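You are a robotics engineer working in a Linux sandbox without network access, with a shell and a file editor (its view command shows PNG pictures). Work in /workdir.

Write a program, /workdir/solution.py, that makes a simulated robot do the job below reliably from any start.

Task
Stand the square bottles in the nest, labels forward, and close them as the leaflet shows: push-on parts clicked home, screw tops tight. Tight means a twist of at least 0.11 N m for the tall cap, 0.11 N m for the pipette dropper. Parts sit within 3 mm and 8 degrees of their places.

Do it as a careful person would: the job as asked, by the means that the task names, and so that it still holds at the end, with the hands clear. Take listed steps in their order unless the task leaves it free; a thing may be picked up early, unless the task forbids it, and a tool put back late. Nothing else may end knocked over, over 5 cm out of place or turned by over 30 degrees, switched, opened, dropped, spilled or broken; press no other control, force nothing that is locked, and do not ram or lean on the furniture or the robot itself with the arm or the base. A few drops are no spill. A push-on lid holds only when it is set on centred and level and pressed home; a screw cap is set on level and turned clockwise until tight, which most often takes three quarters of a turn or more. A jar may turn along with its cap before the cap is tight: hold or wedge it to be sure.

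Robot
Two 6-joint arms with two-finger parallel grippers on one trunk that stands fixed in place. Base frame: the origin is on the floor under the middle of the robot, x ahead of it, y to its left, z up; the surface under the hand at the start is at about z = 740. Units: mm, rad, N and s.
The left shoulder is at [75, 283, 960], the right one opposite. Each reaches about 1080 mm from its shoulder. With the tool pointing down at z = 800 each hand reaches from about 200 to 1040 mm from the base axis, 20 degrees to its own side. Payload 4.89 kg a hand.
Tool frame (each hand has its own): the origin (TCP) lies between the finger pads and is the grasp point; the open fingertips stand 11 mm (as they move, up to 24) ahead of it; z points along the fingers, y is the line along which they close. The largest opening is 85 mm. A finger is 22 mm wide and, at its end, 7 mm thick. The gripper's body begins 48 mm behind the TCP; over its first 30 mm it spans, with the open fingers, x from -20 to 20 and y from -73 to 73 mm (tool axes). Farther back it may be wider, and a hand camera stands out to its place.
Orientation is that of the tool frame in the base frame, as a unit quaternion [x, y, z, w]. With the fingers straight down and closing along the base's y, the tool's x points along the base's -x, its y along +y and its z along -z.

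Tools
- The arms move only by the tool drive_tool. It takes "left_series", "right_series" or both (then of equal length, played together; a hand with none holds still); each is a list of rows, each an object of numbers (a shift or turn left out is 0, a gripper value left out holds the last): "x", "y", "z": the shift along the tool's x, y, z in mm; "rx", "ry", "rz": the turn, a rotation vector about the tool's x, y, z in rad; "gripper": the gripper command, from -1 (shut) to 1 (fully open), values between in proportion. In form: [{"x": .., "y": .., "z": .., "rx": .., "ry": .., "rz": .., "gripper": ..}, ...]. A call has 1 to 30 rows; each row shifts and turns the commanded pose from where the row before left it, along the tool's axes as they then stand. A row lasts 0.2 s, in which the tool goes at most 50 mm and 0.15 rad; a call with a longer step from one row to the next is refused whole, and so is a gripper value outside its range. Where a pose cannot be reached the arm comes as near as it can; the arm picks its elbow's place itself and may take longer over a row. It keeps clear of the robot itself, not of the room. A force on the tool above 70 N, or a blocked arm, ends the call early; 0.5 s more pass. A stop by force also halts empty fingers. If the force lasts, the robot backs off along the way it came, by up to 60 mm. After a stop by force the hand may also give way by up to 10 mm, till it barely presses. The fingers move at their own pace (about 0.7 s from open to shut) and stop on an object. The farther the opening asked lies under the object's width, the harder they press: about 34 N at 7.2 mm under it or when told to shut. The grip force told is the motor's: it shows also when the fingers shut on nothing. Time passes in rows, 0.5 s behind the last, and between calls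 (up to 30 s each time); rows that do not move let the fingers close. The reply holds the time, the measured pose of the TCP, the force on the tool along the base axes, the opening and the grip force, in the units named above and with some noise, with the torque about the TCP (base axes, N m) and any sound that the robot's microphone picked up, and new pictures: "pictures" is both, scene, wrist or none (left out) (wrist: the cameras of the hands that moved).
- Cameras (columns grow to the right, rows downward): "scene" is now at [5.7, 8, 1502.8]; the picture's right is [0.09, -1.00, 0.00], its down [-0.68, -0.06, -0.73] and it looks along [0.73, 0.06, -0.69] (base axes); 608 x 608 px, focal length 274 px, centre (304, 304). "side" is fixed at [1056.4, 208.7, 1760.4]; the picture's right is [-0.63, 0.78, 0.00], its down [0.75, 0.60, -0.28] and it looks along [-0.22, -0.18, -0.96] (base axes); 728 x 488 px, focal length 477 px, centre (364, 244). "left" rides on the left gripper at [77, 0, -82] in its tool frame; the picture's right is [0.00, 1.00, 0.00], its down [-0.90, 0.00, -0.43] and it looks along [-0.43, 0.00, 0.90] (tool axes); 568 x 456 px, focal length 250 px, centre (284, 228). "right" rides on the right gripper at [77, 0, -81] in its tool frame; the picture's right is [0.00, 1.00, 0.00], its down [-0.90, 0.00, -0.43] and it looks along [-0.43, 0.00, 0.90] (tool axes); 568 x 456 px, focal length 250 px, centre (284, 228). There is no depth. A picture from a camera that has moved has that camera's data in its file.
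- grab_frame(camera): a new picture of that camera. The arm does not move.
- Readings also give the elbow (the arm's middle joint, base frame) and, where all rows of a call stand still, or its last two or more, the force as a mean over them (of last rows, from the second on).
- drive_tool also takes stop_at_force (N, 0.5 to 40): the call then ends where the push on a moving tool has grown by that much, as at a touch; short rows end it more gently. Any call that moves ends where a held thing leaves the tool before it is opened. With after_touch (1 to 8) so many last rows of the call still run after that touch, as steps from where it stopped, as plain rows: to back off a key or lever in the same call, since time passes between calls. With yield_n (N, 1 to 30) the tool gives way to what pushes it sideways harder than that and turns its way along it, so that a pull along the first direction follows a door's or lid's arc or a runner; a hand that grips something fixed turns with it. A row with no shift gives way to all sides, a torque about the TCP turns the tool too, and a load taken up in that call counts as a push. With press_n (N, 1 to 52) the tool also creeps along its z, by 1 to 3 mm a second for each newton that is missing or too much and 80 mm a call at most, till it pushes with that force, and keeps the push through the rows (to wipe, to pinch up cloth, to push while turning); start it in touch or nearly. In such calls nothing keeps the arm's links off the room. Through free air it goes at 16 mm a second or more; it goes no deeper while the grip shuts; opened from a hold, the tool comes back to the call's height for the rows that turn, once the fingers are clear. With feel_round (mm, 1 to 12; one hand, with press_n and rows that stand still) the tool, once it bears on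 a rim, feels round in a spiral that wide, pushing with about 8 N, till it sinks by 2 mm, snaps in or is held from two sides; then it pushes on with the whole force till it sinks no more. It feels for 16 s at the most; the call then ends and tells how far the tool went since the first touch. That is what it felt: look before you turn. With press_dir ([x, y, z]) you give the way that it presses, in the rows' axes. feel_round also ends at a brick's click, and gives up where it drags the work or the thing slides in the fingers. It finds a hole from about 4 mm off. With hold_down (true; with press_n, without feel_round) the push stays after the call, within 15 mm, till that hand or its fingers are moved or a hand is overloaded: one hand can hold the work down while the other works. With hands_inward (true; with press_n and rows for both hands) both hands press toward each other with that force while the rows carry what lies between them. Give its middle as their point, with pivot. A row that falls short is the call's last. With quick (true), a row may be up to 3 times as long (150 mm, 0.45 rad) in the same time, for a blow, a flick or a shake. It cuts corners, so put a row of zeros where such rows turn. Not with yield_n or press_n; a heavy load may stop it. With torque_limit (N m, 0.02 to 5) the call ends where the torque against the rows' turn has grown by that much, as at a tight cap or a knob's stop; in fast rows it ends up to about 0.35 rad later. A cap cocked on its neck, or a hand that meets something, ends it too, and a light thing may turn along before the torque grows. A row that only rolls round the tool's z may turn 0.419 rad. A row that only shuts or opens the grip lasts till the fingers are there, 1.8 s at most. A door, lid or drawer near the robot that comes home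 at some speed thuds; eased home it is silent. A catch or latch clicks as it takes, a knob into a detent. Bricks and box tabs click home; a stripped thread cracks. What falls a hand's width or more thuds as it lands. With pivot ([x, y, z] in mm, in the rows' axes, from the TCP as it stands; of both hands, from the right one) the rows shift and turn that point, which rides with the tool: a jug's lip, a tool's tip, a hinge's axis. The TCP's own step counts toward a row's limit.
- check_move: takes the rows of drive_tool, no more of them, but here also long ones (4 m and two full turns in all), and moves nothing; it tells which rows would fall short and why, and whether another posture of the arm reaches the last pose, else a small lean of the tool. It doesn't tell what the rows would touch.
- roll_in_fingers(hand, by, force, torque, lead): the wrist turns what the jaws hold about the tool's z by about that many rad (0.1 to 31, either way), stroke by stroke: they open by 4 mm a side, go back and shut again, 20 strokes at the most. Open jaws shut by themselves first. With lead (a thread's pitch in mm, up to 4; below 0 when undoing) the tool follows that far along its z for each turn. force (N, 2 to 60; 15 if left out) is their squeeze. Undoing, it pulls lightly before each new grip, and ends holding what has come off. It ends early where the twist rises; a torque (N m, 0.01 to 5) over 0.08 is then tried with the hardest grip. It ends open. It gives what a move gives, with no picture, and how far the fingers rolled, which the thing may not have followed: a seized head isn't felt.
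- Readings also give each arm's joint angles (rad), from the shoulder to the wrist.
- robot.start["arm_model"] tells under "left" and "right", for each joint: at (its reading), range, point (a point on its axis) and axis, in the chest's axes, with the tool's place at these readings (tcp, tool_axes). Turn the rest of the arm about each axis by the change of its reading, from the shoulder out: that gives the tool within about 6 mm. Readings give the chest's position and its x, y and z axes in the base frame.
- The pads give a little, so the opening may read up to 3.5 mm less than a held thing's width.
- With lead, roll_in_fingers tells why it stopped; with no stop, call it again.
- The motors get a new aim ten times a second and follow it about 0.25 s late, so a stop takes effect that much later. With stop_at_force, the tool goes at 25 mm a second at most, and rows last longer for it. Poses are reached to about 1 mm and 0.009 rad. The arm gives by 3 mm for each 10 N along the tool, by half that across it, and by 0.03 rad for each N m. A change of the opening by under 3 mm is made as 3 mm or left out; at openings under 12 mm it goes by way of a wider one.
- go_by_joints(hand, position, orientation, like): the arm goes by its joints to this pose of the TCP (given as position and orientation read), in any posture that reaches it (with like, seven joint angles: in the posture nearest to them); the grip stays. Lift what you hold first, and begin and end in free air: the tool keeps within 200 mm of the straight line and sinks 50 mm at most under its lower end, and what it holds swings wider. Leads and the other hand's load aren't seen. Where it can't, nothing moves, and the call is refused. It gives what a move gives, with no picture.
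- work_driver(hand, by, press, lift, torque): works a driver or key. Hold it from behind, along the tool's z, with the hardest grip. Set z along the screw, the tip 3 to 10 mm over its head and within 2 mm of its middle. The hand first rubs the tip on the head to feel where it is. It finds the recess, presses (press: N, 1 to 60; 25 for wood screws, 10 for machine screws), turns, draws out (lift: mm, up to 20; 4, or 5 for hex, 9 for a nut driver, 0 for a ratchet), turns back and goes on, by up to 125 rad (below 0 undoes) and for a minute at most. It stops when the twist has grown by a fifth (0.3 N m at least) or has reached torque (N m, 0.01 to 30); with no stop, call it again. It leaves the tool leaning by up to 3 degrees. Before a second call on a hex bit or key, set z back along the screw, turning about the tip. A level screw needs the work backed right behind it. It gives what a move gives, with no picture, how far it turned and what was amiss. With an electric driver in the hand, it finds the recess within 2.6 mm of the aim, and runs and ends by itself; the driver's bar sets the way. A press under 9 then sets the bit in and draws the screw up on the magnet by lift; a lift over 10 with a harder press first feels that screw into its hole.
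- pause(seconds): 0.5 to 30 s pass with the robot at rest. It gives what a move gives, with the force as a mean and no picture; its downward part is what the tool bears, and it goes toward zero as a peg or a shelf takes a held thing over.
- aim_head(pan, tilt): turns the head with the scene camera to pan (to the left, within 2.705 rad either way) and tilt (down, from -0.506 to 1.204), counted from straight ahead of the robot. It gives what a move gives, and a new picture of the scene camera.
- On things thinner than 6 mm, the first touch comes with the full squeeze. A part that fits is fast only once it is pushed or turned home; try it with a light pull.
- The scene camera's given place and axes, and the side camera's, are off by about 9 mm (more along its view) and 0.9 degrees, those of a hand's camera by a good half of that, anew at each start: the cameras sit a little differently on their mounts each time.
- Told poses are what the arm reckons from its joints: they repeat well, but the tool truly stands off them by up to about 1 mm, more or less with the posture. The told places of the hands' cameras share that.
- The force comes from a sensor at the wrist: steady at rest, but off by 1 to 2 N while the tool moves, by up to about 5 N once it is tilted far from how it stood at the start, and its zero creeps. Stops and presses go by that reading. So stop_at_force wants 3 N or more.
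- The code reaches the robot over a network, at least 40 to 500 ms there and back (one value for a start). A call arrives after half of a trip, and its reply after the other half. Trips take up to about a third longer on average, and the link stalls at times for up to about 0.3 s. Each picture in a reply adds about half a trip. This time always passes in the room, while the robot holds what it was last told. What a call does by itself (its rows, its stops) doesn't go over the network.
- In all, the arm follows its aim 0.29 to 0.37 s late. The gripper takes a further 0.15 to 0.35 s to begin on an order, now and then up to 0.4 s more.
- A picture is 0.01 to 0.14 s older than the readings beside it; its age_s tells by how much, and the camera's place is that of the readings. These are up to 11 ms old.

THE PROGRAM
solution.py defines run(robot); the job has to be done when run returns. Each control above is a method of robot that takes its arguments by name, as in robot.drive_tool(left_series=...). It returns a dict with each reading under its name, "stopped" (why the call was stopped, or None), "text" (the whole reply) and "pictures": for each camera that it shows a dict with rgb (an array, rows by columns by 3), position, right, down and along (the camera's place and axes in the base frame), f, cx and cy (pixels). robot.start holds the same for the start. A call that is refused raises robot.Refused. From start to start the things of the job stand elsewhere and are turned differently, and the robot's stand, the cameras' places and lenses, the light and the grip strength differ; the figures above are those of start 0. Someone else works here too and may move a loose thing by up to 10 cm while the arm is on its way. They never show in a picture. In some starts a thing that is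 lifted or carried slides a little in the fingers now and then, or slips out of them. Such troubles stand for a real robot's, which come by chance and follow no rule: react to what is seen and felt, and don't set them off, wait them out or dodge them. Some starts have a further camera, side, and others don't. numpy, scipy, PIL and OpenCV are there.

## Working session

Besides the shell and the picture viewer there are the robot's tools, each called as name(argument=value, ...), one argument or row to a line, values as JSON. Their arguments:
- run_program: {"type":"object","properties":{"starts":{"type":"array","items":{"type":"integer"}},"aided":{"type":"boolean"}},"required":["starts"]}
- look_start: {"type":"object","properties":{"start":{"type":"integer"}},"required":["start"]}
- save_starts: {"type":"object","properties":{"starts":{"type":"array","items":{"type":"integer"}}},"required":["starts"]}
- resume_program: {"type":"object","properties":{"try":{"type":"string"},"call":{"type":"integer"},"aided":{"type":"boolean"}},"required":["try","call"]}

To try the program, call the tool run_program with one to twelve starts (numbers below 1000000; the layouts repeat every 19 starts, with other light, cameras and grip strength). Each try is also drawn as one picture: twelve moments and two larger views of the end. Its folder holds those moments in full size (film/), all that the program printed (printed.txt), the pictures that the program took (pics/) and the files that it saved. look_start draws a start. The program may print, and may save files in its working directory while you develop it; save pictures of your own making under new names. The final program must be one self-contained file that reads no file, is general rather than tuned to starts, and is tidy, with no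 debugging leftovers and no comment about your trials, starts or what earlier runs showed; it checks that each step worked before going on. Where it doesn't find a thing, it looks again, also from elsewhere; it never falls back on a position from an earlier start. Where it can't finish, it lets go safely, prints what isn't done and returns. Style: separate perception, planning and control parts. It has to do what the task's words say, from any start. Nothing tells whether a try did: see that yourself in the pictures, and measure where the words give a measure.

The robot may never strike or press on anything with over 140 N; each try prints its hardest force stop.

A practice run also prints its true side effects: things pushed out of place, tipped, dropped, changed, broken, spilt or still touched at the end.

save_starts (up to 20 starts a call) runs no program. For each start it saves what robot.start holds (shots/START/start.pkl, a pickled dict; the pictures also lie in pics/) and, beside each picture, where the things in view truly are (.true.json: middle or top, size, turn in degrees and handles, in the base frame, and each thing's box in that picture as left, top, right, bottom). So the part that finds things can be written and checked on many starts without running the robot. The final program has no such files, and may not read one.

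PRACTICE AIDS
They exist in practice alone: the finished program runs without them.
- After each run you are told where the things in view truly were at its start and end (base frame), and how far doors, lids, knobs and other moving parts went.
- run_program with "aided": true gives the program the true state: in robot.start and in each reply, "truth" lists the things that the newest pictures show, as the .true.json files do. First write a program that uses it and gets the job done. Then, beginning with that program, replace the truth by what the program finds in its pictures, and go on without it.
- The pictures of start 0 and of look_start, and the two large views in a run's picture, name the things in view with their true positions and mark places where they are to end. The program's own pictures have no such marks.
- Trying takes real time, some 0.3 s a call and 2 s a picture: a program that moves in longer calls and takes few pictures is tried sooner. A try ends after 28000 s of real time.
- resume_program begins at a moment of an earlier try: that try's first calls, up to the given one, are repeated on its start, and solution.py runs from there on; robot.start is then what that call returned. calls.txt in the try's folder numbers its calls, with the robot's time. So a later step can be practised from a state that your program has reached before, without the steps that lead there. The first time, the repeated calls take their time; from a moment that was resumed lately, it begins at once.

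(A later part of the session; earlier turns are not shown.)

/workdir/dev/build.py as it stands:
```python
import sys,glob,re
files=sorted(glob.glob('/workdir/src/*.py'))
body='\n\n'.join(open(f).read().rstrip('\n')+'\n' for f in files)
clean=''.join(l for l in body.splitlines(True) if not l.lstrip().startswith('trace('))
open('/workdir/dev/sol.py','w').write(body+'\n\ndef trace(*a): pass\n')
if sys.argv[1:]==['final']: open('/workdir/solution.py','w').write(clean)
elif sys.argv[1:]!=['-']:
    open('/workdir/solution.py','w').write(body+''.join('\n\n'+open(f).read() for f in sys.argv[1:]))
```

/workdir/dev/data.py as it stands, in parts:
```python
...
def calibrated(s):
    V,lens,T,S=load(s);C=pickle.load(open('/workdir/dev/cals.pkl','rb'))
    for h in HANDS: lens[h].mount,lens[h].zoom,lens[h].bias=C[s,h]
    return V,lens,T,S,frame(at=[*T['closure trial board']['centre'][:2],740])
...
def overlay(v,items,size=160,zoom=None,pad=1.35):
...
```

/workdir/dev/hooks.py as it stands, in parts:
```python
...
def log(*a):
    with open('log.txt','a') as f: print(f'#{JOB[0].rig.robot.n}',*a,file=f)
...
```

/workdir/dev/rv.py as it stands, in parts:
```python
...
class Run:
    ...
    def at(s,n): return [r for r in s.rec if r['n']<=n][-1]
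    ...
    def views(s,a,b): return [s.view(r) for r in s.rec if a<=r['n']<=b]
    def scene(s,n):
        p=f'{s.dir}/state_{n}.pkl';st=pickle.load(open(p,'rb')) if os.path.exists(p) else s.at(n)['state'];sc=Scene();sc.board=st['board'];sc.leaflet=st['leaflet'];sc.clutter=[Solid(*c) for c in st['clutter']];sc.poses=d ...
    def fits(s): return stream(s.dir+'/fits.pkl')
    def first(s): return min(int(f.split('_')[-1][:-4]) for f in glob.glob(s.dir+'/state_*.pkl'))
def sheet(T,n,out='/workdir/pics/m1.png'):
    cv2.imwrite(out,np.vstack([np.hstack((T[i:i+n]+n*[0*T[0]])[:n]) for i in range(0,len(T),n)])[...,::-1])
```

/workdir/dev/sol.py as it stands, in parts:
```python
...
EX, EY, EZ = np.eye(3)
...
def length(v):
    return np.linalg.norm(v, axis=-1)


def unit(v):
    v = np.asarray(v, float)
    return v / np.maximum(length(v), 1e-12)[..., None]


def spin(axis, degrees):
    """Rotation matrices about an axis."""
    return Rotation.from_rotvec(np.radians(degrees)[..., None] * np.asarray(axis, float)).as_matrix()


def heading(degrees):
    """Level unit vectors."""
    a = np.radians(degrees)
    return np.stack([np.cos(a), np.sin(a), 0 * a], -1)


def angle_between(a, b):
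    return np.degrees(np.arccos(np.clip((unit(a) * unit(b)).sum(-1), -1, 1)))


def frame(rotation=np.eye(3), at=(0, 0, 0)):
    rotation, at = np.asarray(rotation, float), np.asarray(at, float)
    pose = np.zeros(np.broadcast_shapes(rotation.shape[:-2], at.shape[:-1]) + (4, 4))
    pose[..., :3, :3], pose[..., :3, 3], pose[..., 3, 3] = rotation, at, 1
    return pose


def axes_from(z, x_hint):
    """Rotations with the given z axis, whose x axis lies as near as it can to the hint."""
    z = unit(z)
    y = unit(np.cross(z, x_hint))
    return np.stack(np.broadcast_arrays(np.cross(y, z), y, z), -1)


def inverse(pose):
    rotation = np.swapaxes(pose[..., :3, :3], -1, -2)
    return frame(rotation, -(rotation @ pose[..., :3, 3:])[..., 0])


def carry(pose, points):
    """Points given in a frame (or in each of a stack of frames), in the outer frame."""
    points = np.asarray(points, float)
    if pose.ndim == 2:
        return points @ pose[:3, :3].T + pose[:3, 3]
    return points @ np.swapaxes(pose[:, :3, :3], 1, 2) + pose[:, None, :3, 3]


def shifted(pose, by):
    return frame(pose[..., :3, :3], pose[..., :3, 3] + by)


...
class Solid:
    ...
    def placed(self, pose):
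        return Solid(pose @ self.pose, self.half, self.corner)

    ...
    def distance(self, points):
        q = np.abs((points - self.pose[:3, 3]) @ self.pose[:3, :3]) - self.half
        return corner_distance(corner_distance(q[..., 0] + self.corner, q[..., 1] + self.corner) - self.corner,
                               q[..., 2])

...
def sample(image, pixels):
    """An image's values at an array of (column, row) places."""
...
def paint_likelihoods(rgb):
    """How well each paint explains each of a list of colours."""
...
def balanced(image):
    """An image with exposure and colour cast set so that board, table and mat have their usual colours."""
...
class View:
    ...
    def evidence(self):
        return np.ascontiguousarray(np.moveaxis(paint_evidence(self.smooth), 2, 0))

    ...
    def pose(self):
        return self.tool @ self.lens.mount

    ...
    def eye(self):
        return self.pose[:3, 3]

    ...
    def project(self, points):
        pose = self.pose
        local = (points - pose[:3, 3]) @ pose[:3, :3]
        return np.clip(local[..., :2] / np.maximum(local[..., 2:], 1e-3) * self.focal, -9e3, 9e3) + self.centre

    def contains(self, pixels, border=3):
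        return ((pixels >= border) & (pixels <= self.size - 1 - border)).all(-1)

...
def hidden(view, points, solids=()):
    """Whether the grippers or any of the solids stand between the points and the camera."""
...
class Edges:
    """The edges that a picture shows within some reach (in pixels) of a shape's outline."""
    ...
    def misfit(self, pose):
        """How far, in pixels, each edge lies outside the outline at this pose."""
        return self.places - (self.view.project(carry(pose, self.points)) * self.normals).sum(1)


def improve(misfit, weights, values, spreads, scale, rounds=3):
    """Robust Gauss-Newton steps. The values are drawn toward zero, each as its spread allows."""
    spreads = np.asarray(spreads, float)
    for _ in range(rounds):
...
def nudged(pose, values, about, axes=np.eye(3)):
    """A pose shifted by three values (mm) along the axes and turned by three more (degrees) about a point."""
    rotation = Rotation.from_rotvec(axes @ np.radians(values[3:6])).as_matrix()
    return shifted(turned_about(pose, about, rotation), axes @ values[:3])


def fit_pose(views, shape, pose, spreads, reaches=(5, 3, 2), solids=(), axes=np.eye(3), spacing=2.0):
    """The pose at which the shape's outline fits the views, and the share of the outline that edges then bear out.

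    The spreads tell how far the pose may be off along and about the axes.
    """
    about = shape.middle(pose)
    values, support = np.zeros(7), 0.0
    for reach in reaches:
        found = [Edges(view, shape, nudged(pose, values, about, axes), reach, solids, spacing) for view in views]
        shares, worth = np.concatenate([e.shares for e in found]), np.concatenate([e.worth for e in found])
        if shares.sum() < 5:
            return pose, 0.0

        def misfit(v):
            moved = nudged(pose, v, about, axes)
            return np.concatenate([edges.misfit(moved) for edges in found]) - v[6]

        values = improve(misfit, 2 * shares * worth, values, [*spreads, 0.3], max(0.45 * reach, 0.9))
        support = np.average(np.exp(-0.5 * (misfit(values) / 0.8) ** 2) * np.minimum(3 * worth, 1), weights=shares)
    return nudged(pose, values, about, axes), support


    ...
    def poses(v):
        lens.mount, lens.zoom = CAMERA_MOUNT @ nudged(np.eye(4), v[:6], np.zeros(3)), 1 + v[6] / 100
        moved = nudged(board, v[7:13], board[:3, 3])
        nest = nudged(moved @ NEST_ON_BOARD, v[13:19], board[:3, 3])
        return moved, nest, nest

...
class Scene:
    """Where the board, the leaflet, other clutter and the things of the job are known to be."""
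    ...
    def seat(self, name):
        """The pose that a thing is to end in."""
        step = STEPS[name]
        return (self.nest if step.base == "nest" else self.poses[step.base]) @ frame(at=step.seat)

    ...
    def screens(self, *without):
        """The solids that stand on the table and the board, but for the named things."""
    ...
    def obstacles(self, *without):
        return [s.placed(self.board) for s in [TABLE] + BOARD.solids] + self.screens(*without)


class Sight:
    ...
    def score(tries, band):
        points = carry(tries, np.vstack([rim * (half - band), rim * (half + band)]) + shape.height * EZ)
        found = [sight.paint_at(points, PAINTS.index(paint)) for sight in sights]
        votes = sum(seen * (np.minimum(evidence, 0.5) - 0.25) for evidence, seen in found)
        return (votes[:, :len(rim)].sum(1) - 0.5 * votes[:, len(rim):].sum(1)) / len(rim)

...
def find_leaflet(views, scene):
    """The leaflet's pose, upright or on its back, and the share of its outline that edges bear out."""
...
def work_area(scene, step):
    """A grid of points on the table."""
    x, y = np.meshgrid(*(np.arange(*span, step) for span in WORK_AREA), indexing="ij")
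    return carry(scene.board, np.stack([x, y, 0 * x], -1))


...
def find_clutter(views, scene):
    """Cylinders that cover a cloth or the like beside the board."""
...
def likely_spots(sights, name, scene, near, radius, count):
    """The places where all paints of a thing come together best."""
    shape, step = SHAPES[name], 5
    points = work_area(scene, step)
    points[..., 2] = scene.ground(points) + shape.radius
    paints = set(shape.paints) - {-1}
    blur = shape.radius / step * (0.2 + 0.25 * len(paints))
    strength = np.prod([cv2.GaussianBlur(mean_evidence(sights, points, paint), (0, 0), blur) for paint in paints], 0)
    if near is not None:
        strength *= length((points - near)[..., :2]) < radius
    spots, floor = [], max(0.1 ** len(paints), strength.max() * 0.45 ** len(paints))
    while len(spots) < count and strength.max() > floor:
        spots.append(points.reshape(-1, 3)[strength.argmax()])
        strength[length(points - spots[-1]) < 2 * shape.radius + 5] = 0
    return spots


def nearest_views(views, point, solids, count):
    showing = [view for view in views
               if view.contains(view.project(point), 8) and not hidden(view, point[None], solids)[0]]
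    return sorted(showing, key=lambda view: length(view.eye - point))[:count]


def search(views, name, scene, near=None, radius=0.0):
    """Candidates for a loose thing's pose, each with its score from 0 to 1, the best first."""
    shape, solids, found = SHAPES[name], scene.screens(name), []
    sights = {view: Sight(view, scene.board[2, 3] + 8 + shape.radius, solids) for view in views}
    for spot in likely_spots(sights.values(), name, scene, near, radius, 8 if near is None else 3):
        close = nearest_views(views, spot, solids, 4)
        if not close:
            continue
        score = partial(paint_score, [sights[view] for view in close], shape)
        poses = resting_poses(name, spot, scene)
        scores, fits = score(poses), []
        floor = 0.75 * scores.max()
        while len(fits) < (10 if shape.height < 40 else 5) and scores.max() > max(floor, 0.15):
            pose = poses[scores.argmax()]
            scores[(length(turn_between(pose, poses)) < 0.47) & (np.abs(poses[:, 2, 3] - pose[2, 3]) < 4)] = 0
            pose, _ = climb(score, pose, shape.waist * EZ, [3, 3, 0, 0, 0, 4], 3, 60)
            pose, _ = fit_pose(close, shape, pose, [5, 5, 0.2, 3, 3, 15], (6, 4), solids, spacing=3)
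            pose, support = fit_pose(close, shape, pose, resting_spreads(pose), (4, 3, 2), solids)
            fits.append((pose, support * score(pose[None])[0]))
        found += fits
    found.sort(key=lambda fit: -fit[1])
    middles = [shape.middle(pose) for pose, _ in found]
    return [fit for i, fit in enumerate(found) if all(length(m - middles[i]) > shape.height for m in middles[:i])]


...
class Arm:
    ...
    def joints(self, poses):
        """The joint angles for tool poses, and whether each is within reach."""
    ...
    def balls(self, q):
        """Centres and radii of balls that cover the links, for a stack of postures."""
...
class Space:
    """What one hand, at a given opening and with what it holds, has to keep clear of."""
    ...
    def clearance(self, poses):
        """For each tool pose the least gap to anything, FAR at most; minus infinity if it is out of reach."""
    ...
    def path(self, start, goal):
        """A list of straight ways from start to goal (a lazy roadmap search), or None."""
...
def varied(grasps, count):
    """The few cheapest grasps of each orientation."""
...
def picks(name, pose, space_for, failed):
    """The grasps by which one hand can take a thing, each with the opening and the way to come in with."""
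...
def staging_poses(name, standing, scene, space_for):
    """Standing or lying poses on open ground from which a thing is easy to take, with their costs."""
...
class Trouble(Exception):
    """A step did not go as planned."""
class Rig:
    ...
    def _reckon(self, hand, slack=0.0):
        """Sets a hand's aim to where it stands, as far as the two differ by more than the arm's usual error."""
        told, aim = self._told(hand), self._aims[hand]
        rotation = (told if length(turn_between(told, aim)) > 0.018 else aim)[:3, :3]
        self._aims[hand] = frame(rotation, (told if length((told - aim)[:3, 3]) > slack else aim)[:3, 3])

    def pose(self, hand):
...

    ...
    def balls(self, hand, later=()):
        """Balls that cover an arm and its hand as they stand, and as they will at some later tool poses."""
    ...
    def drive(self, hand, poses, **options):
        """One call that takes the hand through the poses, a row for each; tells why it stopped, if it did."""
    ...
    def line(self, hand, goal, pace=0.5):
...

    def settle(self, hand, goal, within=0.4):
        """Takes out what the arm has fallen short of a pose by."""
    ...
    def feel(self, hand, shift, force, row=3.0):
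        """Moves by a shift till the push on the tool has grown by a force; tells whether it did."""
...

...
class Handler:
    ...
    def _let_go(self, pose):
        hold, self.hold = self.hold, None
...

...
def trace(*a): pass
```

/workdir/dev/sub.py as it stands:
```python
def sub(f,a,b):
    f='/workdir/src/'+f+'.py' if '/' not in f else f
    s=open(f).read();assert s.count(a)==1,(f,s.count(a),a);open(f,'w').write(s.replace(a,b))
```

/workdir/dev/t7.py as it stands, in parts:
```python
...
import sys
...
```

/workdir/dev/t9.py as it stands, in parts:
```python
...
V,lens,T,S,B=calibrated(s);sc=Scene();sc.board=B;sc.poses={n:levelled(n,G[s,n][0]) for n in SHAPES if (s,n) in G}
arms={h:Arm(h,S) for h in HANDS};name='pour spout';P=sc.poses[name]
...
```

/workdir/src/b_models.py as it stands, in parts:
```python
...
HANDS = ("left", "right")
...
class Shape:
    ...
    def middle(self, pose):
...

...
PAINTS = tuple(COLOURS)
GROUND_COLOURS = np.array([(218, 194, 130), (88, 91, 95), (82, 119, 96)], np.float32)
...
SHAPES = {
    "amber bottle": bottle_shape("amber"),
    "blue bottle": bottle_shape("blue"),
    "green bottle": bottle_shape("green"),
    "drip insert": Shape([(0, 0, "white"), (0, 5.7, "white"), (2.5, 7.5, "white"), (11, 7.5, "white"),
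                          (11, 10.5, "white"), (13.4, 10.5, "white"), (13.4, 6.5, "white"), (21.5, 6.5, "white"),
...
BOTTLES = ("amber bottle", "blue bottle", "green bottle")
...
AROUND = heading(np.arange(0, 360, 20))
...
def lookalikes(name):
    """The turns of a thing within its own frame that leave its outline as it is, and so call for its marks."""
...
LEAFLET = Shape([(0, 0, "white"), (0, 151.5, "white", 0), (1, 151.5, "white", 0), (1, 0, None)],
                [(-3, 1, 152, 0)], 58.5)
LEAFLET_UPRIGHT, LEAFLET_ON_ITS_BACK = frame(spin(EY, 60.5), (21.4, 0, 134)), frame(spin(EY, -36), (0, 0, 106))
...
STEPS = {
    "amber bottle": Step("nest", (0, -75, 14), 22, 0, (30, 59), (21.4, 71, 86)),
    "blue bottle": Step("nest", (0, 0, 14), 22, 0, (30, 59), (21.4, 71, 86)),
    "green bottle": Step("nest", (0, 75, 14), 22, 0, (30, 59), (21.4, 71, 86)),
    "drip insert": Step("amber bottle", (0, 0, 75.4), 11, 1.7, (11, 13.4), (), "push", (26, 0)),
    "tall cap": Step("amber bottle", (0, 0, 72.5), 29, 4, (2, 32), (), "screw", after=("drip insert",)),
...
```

```bash
cd /workdir && export OMP_NUM_THREADS=1 && python3 - <<'E'
import sys;sys.path.insert(0,'dev')
from sub import sub
sub('d2_grasps','''def staging_poses(name, standing, scene, space_for):
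    """Standing or lying poses on open ground from which a thing is easy to take, with their costs."""''','''def staging_poses(name, standing, roll, scene, space_for):
    """Poses just over open ground, standing or lying at a roll, from which a thing is easy to take; their costs."""''')
sub('d2_grasps','''        postures, leans = frame(axes_from(AROUND, EZ), shape.radius * EZ - shape.waist * AROUND), (30, 50)
''','''        height = 2.5 - (shape.quads @ roll[0, :3]).min()
        postures, leans = frame(axes_from(AROUND, EZ), height * EZ - shape.waist * AROUND), (30, 50)
''')
sub('d2_grasps','''    return poses[ease > 0.3], (pose_costs''','''    return poses[ease > 0.3] @ roll, (pose_costs''')
sub('d2_grasps','''    found = []
    for standing in [True, False]''','''    found, roll = [], frame(spin(EZ, -np.degrees(np.arctan2(pose[2, 1], pose[2, 0])) * (name in BOTTLES)))
    for standing in [True, False]''')
sub('d2_grasps','''            goals, costs = staging_poses(name, standing, scene, space_for)
            if name in BOTTLES and not standing:
                goals = goals @ inverse(max(lookalikes(name), key=lambda turn: (pose @ turn)[2, 0]))
''','''            goals, costs = staging_poses(name, standing, roll, scene, space_for)
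''')
sub('e_control','''    def screw(self, hand, by, squeeze, torque):''','''    def feel_round(self, hand):
        """Slides a held thing that bears on a rim round in a spiral till it sinks."""
        aim = self.aim(hand)
        self.drive(hand, 5 * [aim], press_n=5, feel_round=4, press_dir=(-aim[2, :3]).tolist())
        self._reckon(hand)

    def screw(self, hand, by, squeeze, torque):''')
sub('f2_handler','''        place, misses = self.scene.seat(hold.name)[:3, 3], 0
        for _ in range(7):''','''        place = self.scene.seat(hold.name)[:3, 3]
        for _ in range(5):''')
sub('f2_handler','''            aside = 1.2 * heading(120 * misses) * (misses > 1)
            above = shifted(seat, (step.entry + 6) * EZ + aside) @ hold.grasp
            rig.line(hold.hand, above)
            rig.settle(hold.hand, above)
            touched = rig.feel(hold.hand, -(step.entry + 10) * EZ, 4.5, 1.4)
            short = (rig.pose(hold.hand) @ inverse(hold.grasp) - seat)[2, 3]
            trace("in", hold.hand, (rig.pose(hold.hand) @ inverse(hold.grasp) - seat)[:3, 3])
            if touched and short < min(max(step.rest, (goal - seat)[2, 3]) + 3, step.entry - 3.5):
                return self._let_go(shifted(seat, step.rest * EZ))
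            rig.line(hold.hand, shifted(above, 8 * EZ))
            misses += 1
        raise Trouble("it does not go in")
''','''            above = shifted(seat, (step.entry + 6) * EZ) @ hold.grasp
            rig.line(hold.hand, above)
            rig.settle(hold.hand, above)
            if self._lower_into(seat):
                return self._let_go(shifted(seat, step.rest * EZ))
            rig.line(hold.hand, shifted(above, 8 * EZ))
        raise Trouble("it does not go in")

    def _lower_into(self, seat):
        """Lowers the held thing till it bears, feeling round if that is on a rim; tells whether it is in."""
        rig, hold, step = self.rig, self.hold, STEPS[self.hold.name]

        def is_in():
            trace("in", hold.hand, (rig.pose(hold.hand) @ inverse(hold.grasp) - seat)[:3, 3])
            return (rig.pose(hold.hand) @ inverse(hold.grasp) - seat)[2, 3] < min(step.entry - 3, 9)

        rig.feel(hold.hand, -(step.entry + 10) * EZ, 4.5, 1.4)
        if is_in():
            return True
        rig.feel_round(hold.hand)
        return is_in()
''')
E
python3 dev/build.py - && (python3 dev/t7.py 1 & python3 dev/t7.py 14; wait)
```

```text
14 ambe rs52/w37 rF-5/w37 1s | blue rF-0/w37 0s | gree rF-1/w37 0s | drip rs74/w26 rF29/w21 top999/-2 1s | tall lF6/w29 top999/0 1s | pour NONE top999/-0 0s | dust ls80/w15 rF33/w15 top999/6 2s | pipe lF93/w29 top2/5 1s
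1 ambe rs111/w37 rF13/w37 1s | blue rs48/w37 rF-2/w37 1s | gree rF2/w37 0s | drip rs43/w21 rF24/w21 top-3/-4 4s | tall lF9/w29 top-0/-1 1s | pour lF18/w25 top-1/-2 2s | dust ls59/w15 rF29/w15 top4/4 3s | pipe ls65/w29 rF8/w29 top-1/-0 3s
```

```bash
cd /workdir && export OMP_NUM_THREADS=1 && cat >> dev/t9.py <<'E'
lf=T['closure trial leaflet'];sc.leaflet=frame(spin(EZ,lf['yaw']-90),[*lf['centre'][:2],740])@LEAFLET_UPRIGHT;print(lf)
for n in list(STEPS)[:5]: sc.poses[n]=sc.seat(n)
for wo in ((),('leaflet',),tuple(STEPS)):
  sf=lambda h,o:Space(arms[h],sc.obstacles(name,*wo),o)
  bh={h:picks(name,P,partial(sf,h),[]) for h in HANDS}
  for h,g in bh.items():
    print(wo[:1],h,len(g),Counter(g['width'].round().tolist()),np.sort(g['cost'])[:3],Counter(angle_between(g['pose'][:,:3,2],-EZ).round().tolist()))
    if len(g):
        t=P@g['pose'];q=arms[h].joints(t)[0];c,r=arms[h].balls(q);d=np.min([s.placed(sc.leaflet).distance(c)-r for s in LEAFLET.solids],0);i=d.min(1).argmax();print('best gap',d[i].min(),d[i].argmin(),q[i],t[i,:3,2])
E
python3 dev/t9.py | tail -12
```

```text
 [-0.32 -0.38  0.87]]
{'name': 'closure trial leaflet', 'centre': [551.0, -49.0, 873.0], 'size': [420.0, 193.0, 265.0], 'yaw': 89.0, 'tilt': 0, 'foot_top_z': [740.0, 1005.0]}
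() left 60 Counter({60.0: 60}) [35.77 42.77 45.43] Counter({90.0: 60})
best gap 17.681715406062935 38 [0.23 1.36 0.59 2.55 1.38 2.91] [ 0.49 -0.32 -0.81]
() right 0 Counter() [] Counter()
('leaflet',) left 140 Counter({60.0: 96, 25.0: 44}) [30.61 31.86 32.19] Counter({90.0: 130, 102.0: 10})
best gap 14.719224314538678 38 [0.24 1.37 0.56 2.54 1.38 2.92] [ 0.49 -0.32 -0.81]
('leaflet',) right 104 Counter({25.0: 104}) [66.59 66.59 73.22] Counter({114.0: 50, 126.0: 48, 150.0: 6})
best gap -26.819117058327087 30 [ 0.17  1.42  0.41  2.24  1.13 -0.77] [ 0.29  0.49 -0.83]
('amber bottle',) left 60 Counter({60.0: 60}) [35.77 42.77 45.43] Counter({90.0: 60})
best gap 17.681715406062935 38 [0.23 1.36 0.59 2.55 1.38 2.91] [ 0.49 -0.32 -0.81]
('amber bottle',) right 0 Counter() [] Counter()
```

```bash
cd /workdir && export OMP_NUM_THREADS=1 && cat >> dev/t9.py <<'E'
sf=lambda h,o:Space(arms[h],sc.obstacles(name),o)
bh={h:picks(name,P,partial(sf,h),[]) for h in HANDS};g=bh['left']
for x in varied(g,2): print(carry(inverse(x['pose']),30*EZ),x['opening'],x['cost'],x['approach'],sf('left',60).clearance(P@x['pose']),sf('left',x['opening']).clearance(P@x['pose']))
goals,c=staging_poses(name,False,np.eye(4),sc,sf);print(len(goals),goals[0])
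t=goals@varied(g,2)['pose'][0];print(np.sort(sf('left',60).clearance(t))[-5:])
E
python3 dev/t9.py | tail -9
```

```text
[-0.  -0.  12.8] 75.0 35.773471297936226 [  0.   0. -45.] [0.47] [1.85]
[-0.  -0.  12.8] 68.0 42.773471297936226 [  0.   0. -45.] [0.47] [1.85]
[ 2.67  0.   14.3 ] 75.0 53.664816721250325 [  0.   0. -45.] [0.58] [0.58]
[ 5.33  0.   14.3 ] 75.0 58.66900854062265 [  0.   0. -45.] [0.11] [0.11]
90 [[   0.      0.98    0.17  766.35]
 [   0.     -0.17    0.98 -300.68]
 [   1.      0.      0.    762.84]
 [   0.      0.      0.      1.  ]]
[-33.29 -22.42 -20.86  -6.81  -3.09]
```

```bash
cd /workdir && export OMP_NUM_THREADS=1 && python3 - <<'E'
import sys;sys.path.insert(0,'dev')
from sub import sub
sub('d2_grasps','''    return poses[ease > 0.3] @ roll, (pose_costs + 50 * (1 - ease))[ease > 0.3]''','''    return poses @ roll, pose_costs + np.interp(ease, [0, 0.3, 1], [150, 35, 0])''')
E
python3 dev/build.py - && (python3 dev/t7.py 0 & python3 dev/t7.py 14; wait); grep -E "leads tall|seen tall" runs/016_start5/log.txt | sed 's/  */ /g' | cut -c1-150 | head -24
```

```text
14 ambe rs52/w37 rF-5/w37 1s | blue rF-0/w37 0s | gree rF-1/w37 0s | drip rs74/w26 rF29/w21 top999/-2 1s | tall lF6/w29 top999/0 1s | pour ls191/w60 ls148/w25 rF6/w25 top999/-0 3s | dust ls89/w15 rF37/w15 top999/6 3s | pipe lF93/w29 top2/5 1s
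0 ambe rF-3/w37 0s | blue rF-2/w37 0s | gree lF-0/w37 0s | drip rs108/w21 rF25/w21 top2/-3 2s | tall ls58/w29 rF1/w29 top3/-0 3s | pour ls97/w25 rF4/w25 top-0/-0 3s | dust ls84/w15 rF31/w15 top5/5 3s | pipe lF37/w29 top1/1 4s
#42 leads tall cap [432. 326. 754.] 0.20 [518. 274. 754.] 0.19 [ 594. -376. 754.] 0.11 [713.0, 359.0, 764.0]
#324 seen tall n1 s0.08 at [514.1 292.3 754.4] tilt 89 d [ 82. -33.3 0.1] 177° err [-198.9 -66.7 -9.6] 0
#327 seen tall n1 s0.10 at [481. 288.6 754.3] tilt 92 d [ 49. -37. -0.1] 149° err [-232. -70.4 -9.7] 0
#329 seen tall n1 s0.10 at [473.3 277.4 756.5] tilt 0 d [-44.9 3.2 2.9] 87° err [-239.7 -81.6 -7.5] 0
#331 seen tall n1 s0.12 at [477. 281.7 756.5] tilt 1 d [-41.3 7.6 2.8] 88° err [-236. -77.3 -7.5] 0
#360 leads tall cap [519. 244. 755.] 0.22 [518. 182. 754.] 0.19 [ 595. -375. 754.] 0.14 [713.0, 359.0, 764.0]
#362 seen tall n1 s0.12 at [517.3 255.4 754.6] tilt 81 d [-2.1 11.1 -0.8] 14° err [-195.7 -103.6 -9.4] 0
#364 seen tall n1 s0.16 at [513.5 100.2 754.9] tilt 85 d [ -5.9 -144.2 -0.5] 9° err [-199.5 -258.8 -9.1] 0
#366 seen tall n1 s0.15 at [512.9 98.3 753.3] tilt 91 d [-0.5 -1.8 -1.6] 176° err [-200.1 -260.7 -10.7] 0
#369 seen tall n1 s0.17 at [514.5 172.6 751. ] tilt 90 d [ 1.6 74.3 -2.3] 2° err [-198.5 -186.4 -13. ] 0
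#371 seen tall n1 s0.15 at [517.3 191.8 754.6] tilt 93 d [-1. 10.2 0.2] 1° err [-195.7 -167.2 -9.4] 0
#374 seen tall n1 s0.34 at [515.3 246.1 750.7] tilt 91 d [-1.9 54.3 -3.9] 175° err [-197.7 -112.9 -13.3] 0
#386 seen tall n1 s0.09 at [517.5 277.7 754.3] tilt 80 d [ 2.2 31.6 3.6] 11° err [-195.5 -81.3 -9.7] 0
#389 seen tall n1 s0.22 at [513.7 106. 754. ] tilt 102 d [ -1.7 -140.1 3.3] 167° err [-199.3 -253. -10. ] 0
#391 seen tall n1 s0.07 at [513.3 114.7 754.7] tilt 85 d [-0.4 8.7 0.7] 17° err [-199.7 -244.3 -9.3] 0
#420 leads tall cap [519. 242. 754.] 0.27 [519. 174. 755.] 0.26 [517. 321. 755.] 0.20 [713.0, 359.0, 764.0]
#422 seen tall n1 s0.09 at [517.9 256.7 756.5] tilt 17 d [-1.2 14.3 2. ] 82° err [-195.1 -102.3 -7.5] 0
#424 seen tall n1 s0.12 at [512.1 99. 754.2] tilt 102 d [ -7. -143.5 -0.3] 91° err [-200.9 -260. -9.8] 0
#426 seen tall n1 s0.20 at [512.3 31.8 754.1] tilt 102 d [ -6.2 -141.9 -0.7] 90° err [-200.7 -327.2 -9.9] 0
#428 seen tall n1 s0.18 at [512.4 42.8 753.9] tilt 92 d [ 0.1 11. -0.1] 91° err [-200.6 -316.2 -10.1] 0
#431 seen tall n1 s0.15 at [512.6 26. 751.7] tilt 90 d [ 0.2 -16.8 -2.3] 2° err [-200.4 -333. -12.3] 0
#433 seen tall n1 s0.21 at [ 512.4 -114.8 754.3] tilt 93 d [ -0.2 -140.8 2.6] 177° err [-200.6 -473.8 -9.7] 0
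#435 seen tall n1 s0.06 at [535.2 211.3 762.7] tilt 96 d [ 17.7 -109.8 8. ] 167° err [-177.8 -147.7 -1.3] 0
#437 seen tall n1 s0.26 at [514.6 235.5 750.7] tilt 90 d [ -2.8 -85.6 -4. ] 175° err [-198.4 -123.5 -13.3] 0
```

```bash
cd /workdir && export OMP_NUM_THREADS=1 && cat > dev/t9.py <<'E'
from rv import *
R=Run('016_start5');sc=R.scene(42);V=R.views(5,42);c=np.array([713,359,764.])
W=nearest_views(V,c,[],3);T=[]
k=PAINTS.index('black')
for v in W:
    L=100*np.log(v.smooth.sum(2)+30)
    top=cv2.morphologyEx(cv2.GaussianBlur(L,(0,0),1),cv2.MORPH_BLACKHAT,np.ones((101,101)))
    e=v.evidence[k];e2=(e*(0.2+.8*np.clip((top-12)/25,0,1))).astype(np.uint8)
    T+=[v.rgb,np.dstack(3*[e]),np.dstack(3*[e2])]
sheet([cv2.resize(t,None,fx=.7,fy=.7,interpolation=cv2.INTER_AREA) for t in T],3)
E
rm -f pics/m1.png; python3 dev/t9.py
```

```text
(no output)
```

View /workdir/pics/m1.png

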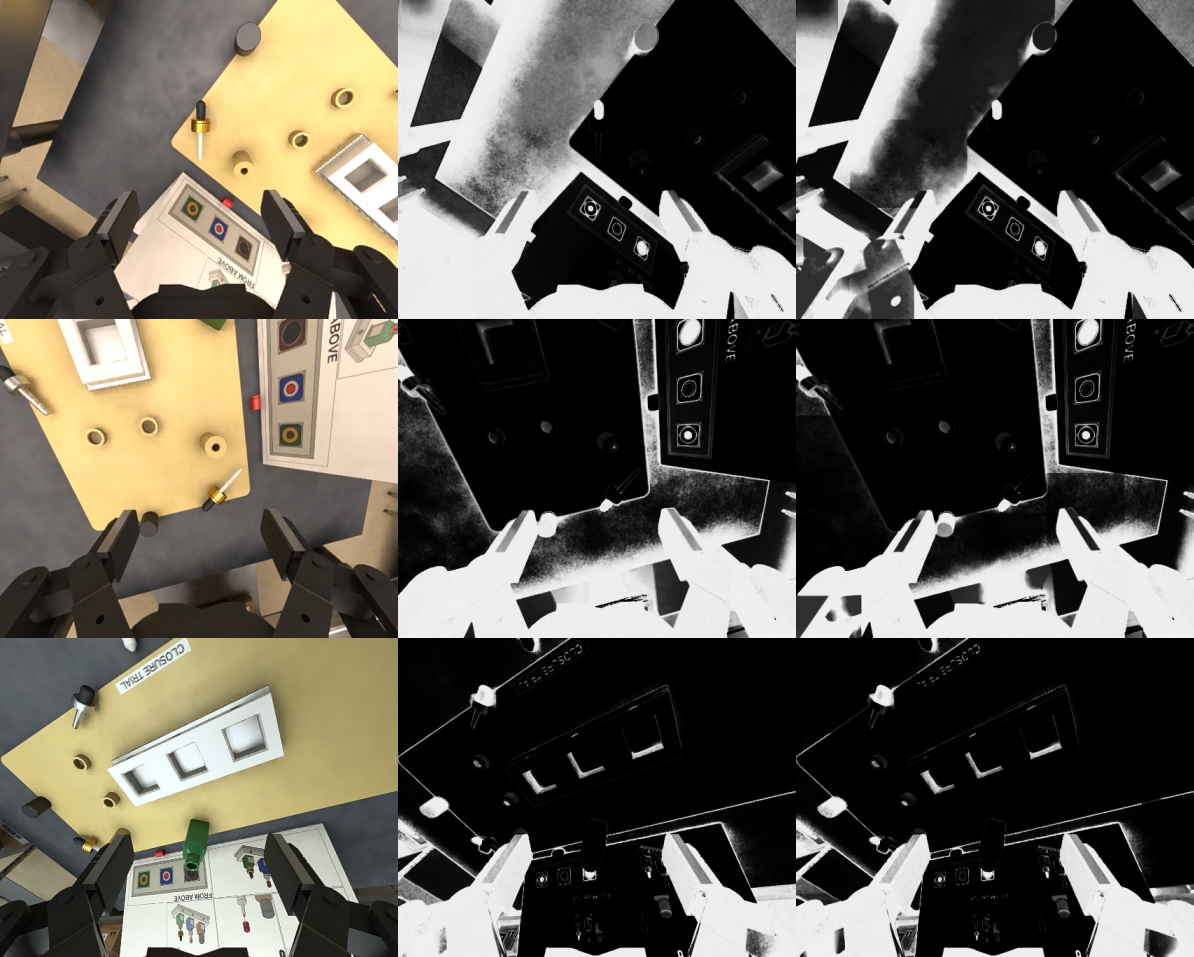

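```bash
cd /workdir && export OMP_NUM_THREADS=1 && cat > dev/t5.py <<'E'
from rv import *
from data import *
ORDER=[*BOTTLES,'dust cap','pipette dropper','pour spout','tall cap','drip insert']
def case(a):
    if a.isdigit():
        V,lens,T,S,B=calibrated(int(a));sc=Scene();sc.board=B;sc.leaflet,_=find_leaflet([v for v in V if v.tag in('up','high')],sc)
        W=[v for v in V if v.tag in('high','low')];T={}
        for v in W: T.update(v.truth)
    else:
        R=Run(a);n=R.first();sc=R.scene(n);sc.poses={};W=R.views(5,n);T=R.at(n)['T']
    sc.clutter=find_clutter(W,sc);return W,sc,T
if __name__=='__main__':
  for a in sys.argv[1:]:
    W,sc,T=case(a);out=a[-7:].ljust(7);t=time.time()
    for n in ORDER:
        F=search(W,n,sc);sh=SHAPES[n]
        if F and F[0][1]>.12: sc.poses[n]=F[0][0]
        ok=[n in T and length(sh.middle(p)-T[n]['centre'])<12 for p,_ in F]
        a_,b_=max([f[1] for f,o in zip(F,ok) if o]+[0]),max([f[1] for f,o in zip(F,ok) if not o]+[0])
        out+=f' |{n[:4]} {a_:.2f}/{b_:.2f}'+('*' if b_>=a_ else ' ')
    print(out,'%.0fs'%(time.time()-t),flush=True)
E
cat > dev/ev.sh <<'E'
export OMP_NUM_THREADS=1;cd /workdir;python3 dev/build.py -
python3 dev/t5.py 0 1 3 5 6 9 10 >/tmp/e1 & python3 dev/t5.py 13 14 016_start0 016_start1 016_start5 016_start6 >/tmp/e2; wait; cat /tmp/e1 /tmp/e2
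E
time bash dev/ev.sh
```

```text
0       |ambe 0.58/0.00  |blue 0.57/0.00  |gree 0.47/0.00  |dust 0.77/0.00  |pipe 0.40/0.20  |pour 0.32/0.12  |tall 0.55/0.18  |drip 0.60/0.37  14s
1       |ambe 0.70/0.00  |blue 0.63/0.00  |gree 0.62/0.00  |dust 0.66/0.00  |pipe 0.36/0.09  |pour 0.52/0.29  |tall 0.53/0.17  |drip 0.36/0.36  14s
3       |ambe 0.57/0.00  |blue 0.52/0.00  |gree 0.49/0.00  |dust 0.75/0.00  |pipe 0.56/0.05  |pour 0.41/0.19  |tall 0.71/0.21  |drip 0.60/0.32  16s
5       |ambe 0.61/0.00  |blue 0.58/0.00  |gree 0.70/0.00  |dust 0.63/0.00  |pipe 0.45/0.11  |pour 0.41/0.16  |tall 0.54/0.21  |drip 0.59/0.41  16s
6       |ambe 0.64/0.00  |blue 0.57/0.00  |gree 0.53/0.00  |dust 0.39/0.00  |pipe 0.00/0.55* |pour 0.34/0.19  |tall 0.66/0.21  |drip 0.59/0.31  14s
9       |ambe 0.59/0.00  |blue 0.58/0.00  |gree 0.56/0.00  |dust 0.77/0.00  |pipe 0.47/0.05  |pour 0.37/0.10  |tall 0.59/0.23  |drip 0.55/0.39  13s
10      |ambe 0.70/0.00  |blue 0.49/0.00  |gree 0.48/0.00  |dust 0.79/0.00  |pipe 0.44/0.09  |pour 0.40/0.10  |tall 0.68/0.15  |drip 0.62/0.33  14s
13      |ambe 0.66/0.00  |blue 0.53/0.00  |gree 0.58/0.00  |dust 0.79/0.00  |pipe 0.40/0.09  |pour 0.40/0.15  |tall 0.60/0.17  |drip 0.42/0.35  16s
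14      |ambe 0.00/0.24* |blue 0.57/0.00  |gree 0.48/0.00  |dust 0.77/0.00  |pipe 0.47/0.07  |pour 0.38/0.14  |tall 0.62/0.24  |drip 0.61/0.39  15s
_start0 |ambe 0.61/0.00  |blue 0.63/0.00  |gree 0.51/0.00  |dust 0.75/0.00  |pipe 0.36/0.17  |pour 0.31/0.18  |tall 0.48/0.18  |drip 0.62/0.24  12s
_start1 |ambe 0.73/0.00  |blue 0.60/0.00  |gree 0.65/0.00  |dust 0.65/0.00  |pipe 0.38/0.11  |pour 0.52/0.19  |tall 0.59/0.15  |drip 0.34/0.33  14s
_start5 |ambe 0.57/0.00  |blue 0.59/0.00  |gree 0.73/0.00  |dust 0.64/0.00  |pipe 0.48/0.13  |pour 0.41/0.15  |tall 0.00/0.20* |drip 0.57/0.42  14s
_start6 |ambe 0.66/0.00  |blue 0.57/0.00  |gree 0.62/0.00  |dust 0.54/0.00  |pipe 0.52/0.09  |pour 0.43/0.19  |tall 0.67/0.19  |drip 0.61/0.29  16s
real	1m52.643s
user	3m25.362s
sys	0m1.314s
```

```bash
cd /workdir && export OMP_NUM_THREADS=1 && python3 - <<'E'
import sys;sys.path.insert(0,'dev')
from sub import sub
sub('c3_fitting','''        return self.places - (self.view.project(carry(pose, self.points)) * self.normals).sum(1)
''','''        return self.places - (self.view.project(carry(pose, self.points)) * self.normals).sum(1)

    def support(self, pose, swell=0.0):
        """How well, from 0 to 1, each edge bears out the outline at this pose, swollen by some pixels."""
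        return np.exp(-0.5 * ((self.misfit(pose) - swell) / 0.8) ** 2) * np.minimum(3 * self.worth, 1)
''')
sub('c3_fitting','''        support = np.average(np.exp(-0.5 * (misfit(values) / 0.8) ** 2) * np.minimum(3 * worth, 1), weights=shares)
    return nudged(pose, values, about, axes), support
''','''    pose = nudged(pose, values, about, axes)
    return pose, np.average(np.concatenate([edges.support(pose, values[6]) for edges in found]), weights=shares)


def weakest_support(views, shape, pose, solids):
    """The share of the outline that edges bear out on those two opposite sides where they do so least."""
    ways, borne_out, total = heading(np.arange(0, 180, 20)), 0.0, 1.0
    for view in views:
        edges = Edges(view, shape, pose, 2, solids)
        along = (edges.normals[:, ::-1] * [1, -1]) @ view.pose[:3, :2].T
        across = unit(np.cross(along, carry(pose, edges.points) - view.eye) * [1, 1, 0])
        weights = edges.shares * (ways @ across.T) ** 6
        borne_out, total = borne_out + weights @ edges.support(pose), total + weights.sum(1)
    return np.min(borne_out / total)
''')
sub('c3_fitting','''    about = shape.middle(pose)
    values, support = np.zeros(7), 0.0
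''','''    about, values = shape.middle(pose), np.zeros(7)
''')
sub('c4_search','''            fits.append((pose, support * score(pose[None])[0]))''','''            fits.append((pose, np.sqrt(support * weakest_support(close, shape, pose, solids)) * score(pose[None])[0]))''')
sub('c4_search','''    if near is not None:
        strength *=''','''    if shape.height < 40:
        around = (AROUND[:, :2] * (shape.height + 8) / step).round().astype(int)
        strength -= 0.7 * np.max([np.roll(strength, way, (0, 1)) for way in around], 0)
    if near is not None:
        strength *=''')
E
time bash dev/ev.sh
```

```text
0       |ambe 0.56/0.00  |blue 0.55/0.00  |gree 0.40/0.00  |dust 0.75/0.00  |pipe 0.33/0.09  |pour 0.30/0.12  |tall 0.44/0.15  |drip 0.57/0.25  14s
1       |ambe 0.64/0.00  |blue 0.53/0.00  |gree 0.61/0.00  |dust 0.65/0.00  |pipe 0.28/0.06  |pour 0.45/0.24  |tall 0.46/0.14  |drip 0.24/0.29* 13s
3       |ambe 0.53/0.00  |blue 0.48/0.00  |gree 0.49/0.00  |dust 0.72/0.00  |pipe 0.42/0.04  |pour 0.39/0.12  |tall 0.70/0.19  |drip 0.55/0.26  14s
5       |ambe 0.53/0.00  |blue 0.53/0.00  |gree 0.68/0.00  |dust 0.60/0.00  |pipe 0.30/0.09  |pour 0.37/0.11  |tall 0.33/0.15  |drip 0.51/0.25  18s
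6       |ambe 0.60/0.00  |blue 0.54/0.00  |gree 0.48/0.00  |dust 0.34/0.00  |pipe 0.00/0.48* |pour 0.31/0.14  |tall 0.65/0.19  |drip 0.52/0.30  15s
9       |ambe 0.57/0.00  |blue 0.47/0.00  |gree 0.54/0.00  |dust 0.73/0.00  |pipe 0.39/0.04  |pour 0.36/0.09  |tall 0.57/0.19  |drip 0.49/0.26  11s
10      |ambe 0.67/0.00  |blue 0.48/0.00  |gree 0.45/0.00  |dust 0.77/0.00  |pipe 0.40/0.07  |pour 0.36/0.08  |tall 0.67/0.13  |drip 0.53/0.26  14s
13      |ambe 0.62/0.00  |blue 0.47/0.00  |gree 0.57/0.00  |dust 0.77/0.00  |pipe 0.39/0.08  |pour 0.37/0.11  |tall 0.33/0.14  |drip 0.34/0.28  15s
14      |ambe 0.00/0.22* |blue 0.55/0.00  |gree 0.46/0.00  |dust 0.76/0.00  |pipe 0.38/0.04  |pour 0.37/0.13  |tall 0.61/0.15  |drip 0.54/0.32  14s
_start0 |ambe 0.58/0.00  |blue 0.62/0.00  |gree 0.46/0.00  |dust 0.73/0.00  |pipe 0.26/0.09  |pour 0.28/0.14  |tall 0.46/0.16  |drip 0.58/0.15  13s
_start1 |ambe 0.66/0.00  |blue 0.52/0.00  |gree 0.60/0.00  |dust 0.63/0.00  |pipe 0.33/0.08  |pour 0.43/0.14  |tall 0.56/0.12  |drip 0.30/0.29  13s
_start5 |ambe 0.52/0.00  |blue 0.51/0.00  |gree 0.71/0.00  |dust 0.61/0.00  |pipe 0.39/0.10  |pour 0.38/0.11  |tall 0.25/0.11  |drip 0.49/0.31  16s
_start6 |ambe 0.62/0.00  |blue 0.55/0.00  |gree 0.60/0.00  |dust 0.49/0.00  |pipe 0.44/0.07  |pour 0.39/0.16  |tall 0.65/0.16  |drip 0.53/0.25  16s
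real	1m52.307s
user	3m26.195s
sys	0m1.275s
```

```bash
cd /workdir && export OMP_NUM_THREADS=1 && cat > dev/t9.py <<'E'
from t5 import *
TT=[]
for a,names in (('14',['amber bottle','drip insert','tall cap']),('016_start5',['tall cap','drip insert']),('1',['drip insert','pour spout']),('9',['tall cap'])):
    W,sc,T=case(a)
    for n in ORDER:
        F=search(W,n,sc);sh=SHAPES[n]
        if F and F[0][1]>.12: sc.poses[n]=F[0][0]
        if n in names:
            for p,s in F[:2]:
                ok=length(sh.middle(p)-T[n]['centre'])<12
                if ok and s>.3: continue
                print(a,n,ok,s,carry(inverse(sc.board),sh.middle(p)),carry(inverse(sc.board),T[n]['centre']))
                for v in (nearest_views(W,sh.middle(p),sc.screens(n,'clutter'),2)*2)[:2]:
                    im=overlay(v,[(sh,p)],150,pad=2.5);cv2.putText(im,f'{a[-6:]} {n[:4]} {s:.2f}',(2,11),0,.38,(255,255,0));TT.append(im)
sheet(TT,8)
E
rm -f pics/m1.png; python3 dev/t9.py
```

```text
14 amber bottle False 0.2223859500311011 [  94.61 -347.3    43.31] [  99. -372.   18.]
14 tall cap False 0.15198382233795454 [ -73.24 -409.97   14.18] [ 21. 300.  24.]
14 drip insert False 0.3190674645990041 [-183.52  212.09   10.66] [158. -90.  10.]
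016_start5 tall cap True 0.24535528425521166 [ 43.01 323.62  19.4 ] [ 42.93 319.25  24.06]
016_start5 tall cap False 0.10753250640521976 [ -76.02 -413.54   13.92] [ 42.93 319.25  24.06]
016_start5 drip insert False 0.3148356020777894 [-180.81  260.34   10.37] [162.86   6.22  10.06]
1 pour spout False 0.23590091189307402 [ 59.46 321.2   13.12] [ 96. 105.  20.]
1 drip insert False 0.2880934684608726 [-199.77  203.79   10.97] [120.  -4.  18.]
1 drip insert False 0.2876839559693234 [  -0.46 -401.87   10.33] [120.  -4.  18.]
9 tall cap False 0.1948319083766152 [ -69.17 -411.27   16.35] [-52. 316.  24.]
```

View /workdir/pics/m1.png

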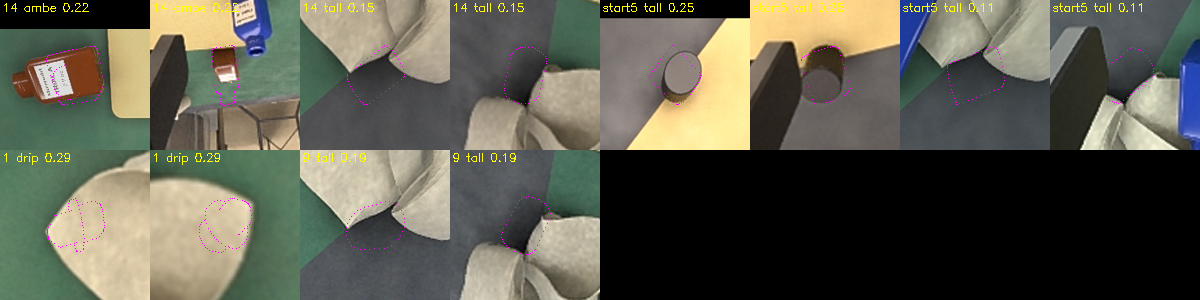

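```bash
cd /workdir && export OMP_NUM_THREADS=1 && cat > dev/t9.py <<'E'
from rv import *
def looks(rgb):
    r,g,b=rgb.T;t=r+g+b+30;return 100*np.stack([np.log(t/30),(r-g)/t,(r+g-2*b)/t],1)
def bal2(image):
    colours, gains = image[::7, ::7].reshape(-1, 3), np.ones(3, np.float32)
    colours = colours[colours.max(1) < 245]
    for _ in range(3):
        chances = paint_likelihoods(colours / gains)[:, :len(GROUND_COLOURS)]
        ground = chances.max(1) > 2e-6
        gains = np.median(np.vstack([colours[ground] / GROUND_COLOURS[chances[ground].argmax(1)], np.ones((40, 3), np.float32)]), 0)
    return image / gains
for a in ('016_start5','016_start0','016_start6'):
    R=Run(a);sc=R.scene(R.first());sol_=sc.screens()
    P=work_area(sc,12).reshape(-1,3);L=carry(inverse(sc.board),P)
    tab=P[(L[:,1]>-100)&(L[:,1]<400)&((L[:,0]>150)|(L[:,1]>335))];bo=P[(abs(L[:,0])<130)&(abs(L[:,1])<310)]+8*EZ
    for h in HANDS:
        rows=[]
        for r in [r for r in R.rec if r['hand']==h][1::3][:14]:
            v=R.view(r);row=[]
            for pts in (tab,bo):
                px=v.project(pts);k=v.contains(px)&~hidden(v,pts,sol_)
                if k.sum()<30: break
                row+=[np.median(looks(sample(im,px[k])),0) for im in (v.smooth,balanced(v.smooth),bal2(v.smooth))]
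            else: rows.append(np.concatenate(row))
        rows=np.array(rows);np.set_printoptions(precision=1);print(a,h,len(rows));print(' mean',rows.mean(0));print(' sd  ',rows.std(0))
E
python3 dev/t9.py
```

```text
016_start5 left 9
 mean [246.4   1.6   2.8 237.9   0.2  -1.8 242.8  -0.7  -3.2 305.3   5.5  29.8 295.7   3.8  25.7 300.6   2.8  24.5]
 sd   [4.6 0.1 0.1 2.3 1.3 1.4 5.6 0.3 1.3 3.8 1.6 1.3 3.  0.4 0.6 7.  1.6 1.7]
016_start5 right 11
 mean [243.6  -2.3  -4.9 240.6  -0.7  -2.6 240.7  -0.7  -2.5 299.8   1.7  23.1 297.2   3.6  25.2 297.4   3.6  25.2]
 sd   [6.5 0.1 0.4 4.4 0.4 1.3 4.3 0.4 1.3 5.5 0.4 1.5 2.4 0.6 1.2 2.4 0.6 1.1]
016_start0 left 10
 mean [242.3  -0.3  -1.4 234.3  -0.9  -3.8 237.3  -1.3  -4.8 303.    4.7  27.4 294.2   3.9  25.3 297.1   3.4  24.5]
 sd   [5.5 0.1 0.3 1.9 0.3 1.2 3.9 0.5 2.6 5.3 0.3 0.7 3.4 0.3 1.1 4.7 0.7 2.7]
016_start0 right 12
 mean [244.8  -1.2  -4.9 241.6  -0.9  -3.2 242.8  -1.   -3.2 300.3   3.5  24.4 297.3   3.8  25.9 298.5   3.8  25.8]
 sd   [7.4 0.1 0.2 4.3 0.3 1.1 5.1 0.2 1.  7.1 0.4 1.2 4.5 0.4 0.8 5.1 0.5 0.8]
016_start6 left 11
 mean [236.2   1.9   0.6 237.3  -0.8  -3.  239.9  -0.9  -3.5 295.7   7.1  28.9 296.1   3.8  25.7 298.7   3.6  25.3]
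 sd   [10.7  0.   0.2  6.1  0.2  0.8  7.7  0.3  1.6  5.   0.2  0.5  3.2  0.4  0.8  3.1  0.5  1.7]
016_start6 right 11
 mean [238.6   0.2  -2.  238.4  -0.8  -2.6 239.2  -0.8  -2.6 297.7   4.8  25.8 297.3   3.6  25.3 298.1   3.6  25.2]
 sd   [12.   0.1  0.2  9.   0.1  0.5  9.1  0.2  0.5  8.2  0.4  1.1  4.8  0.5  1.2  5.1  0.5  1.1]
```

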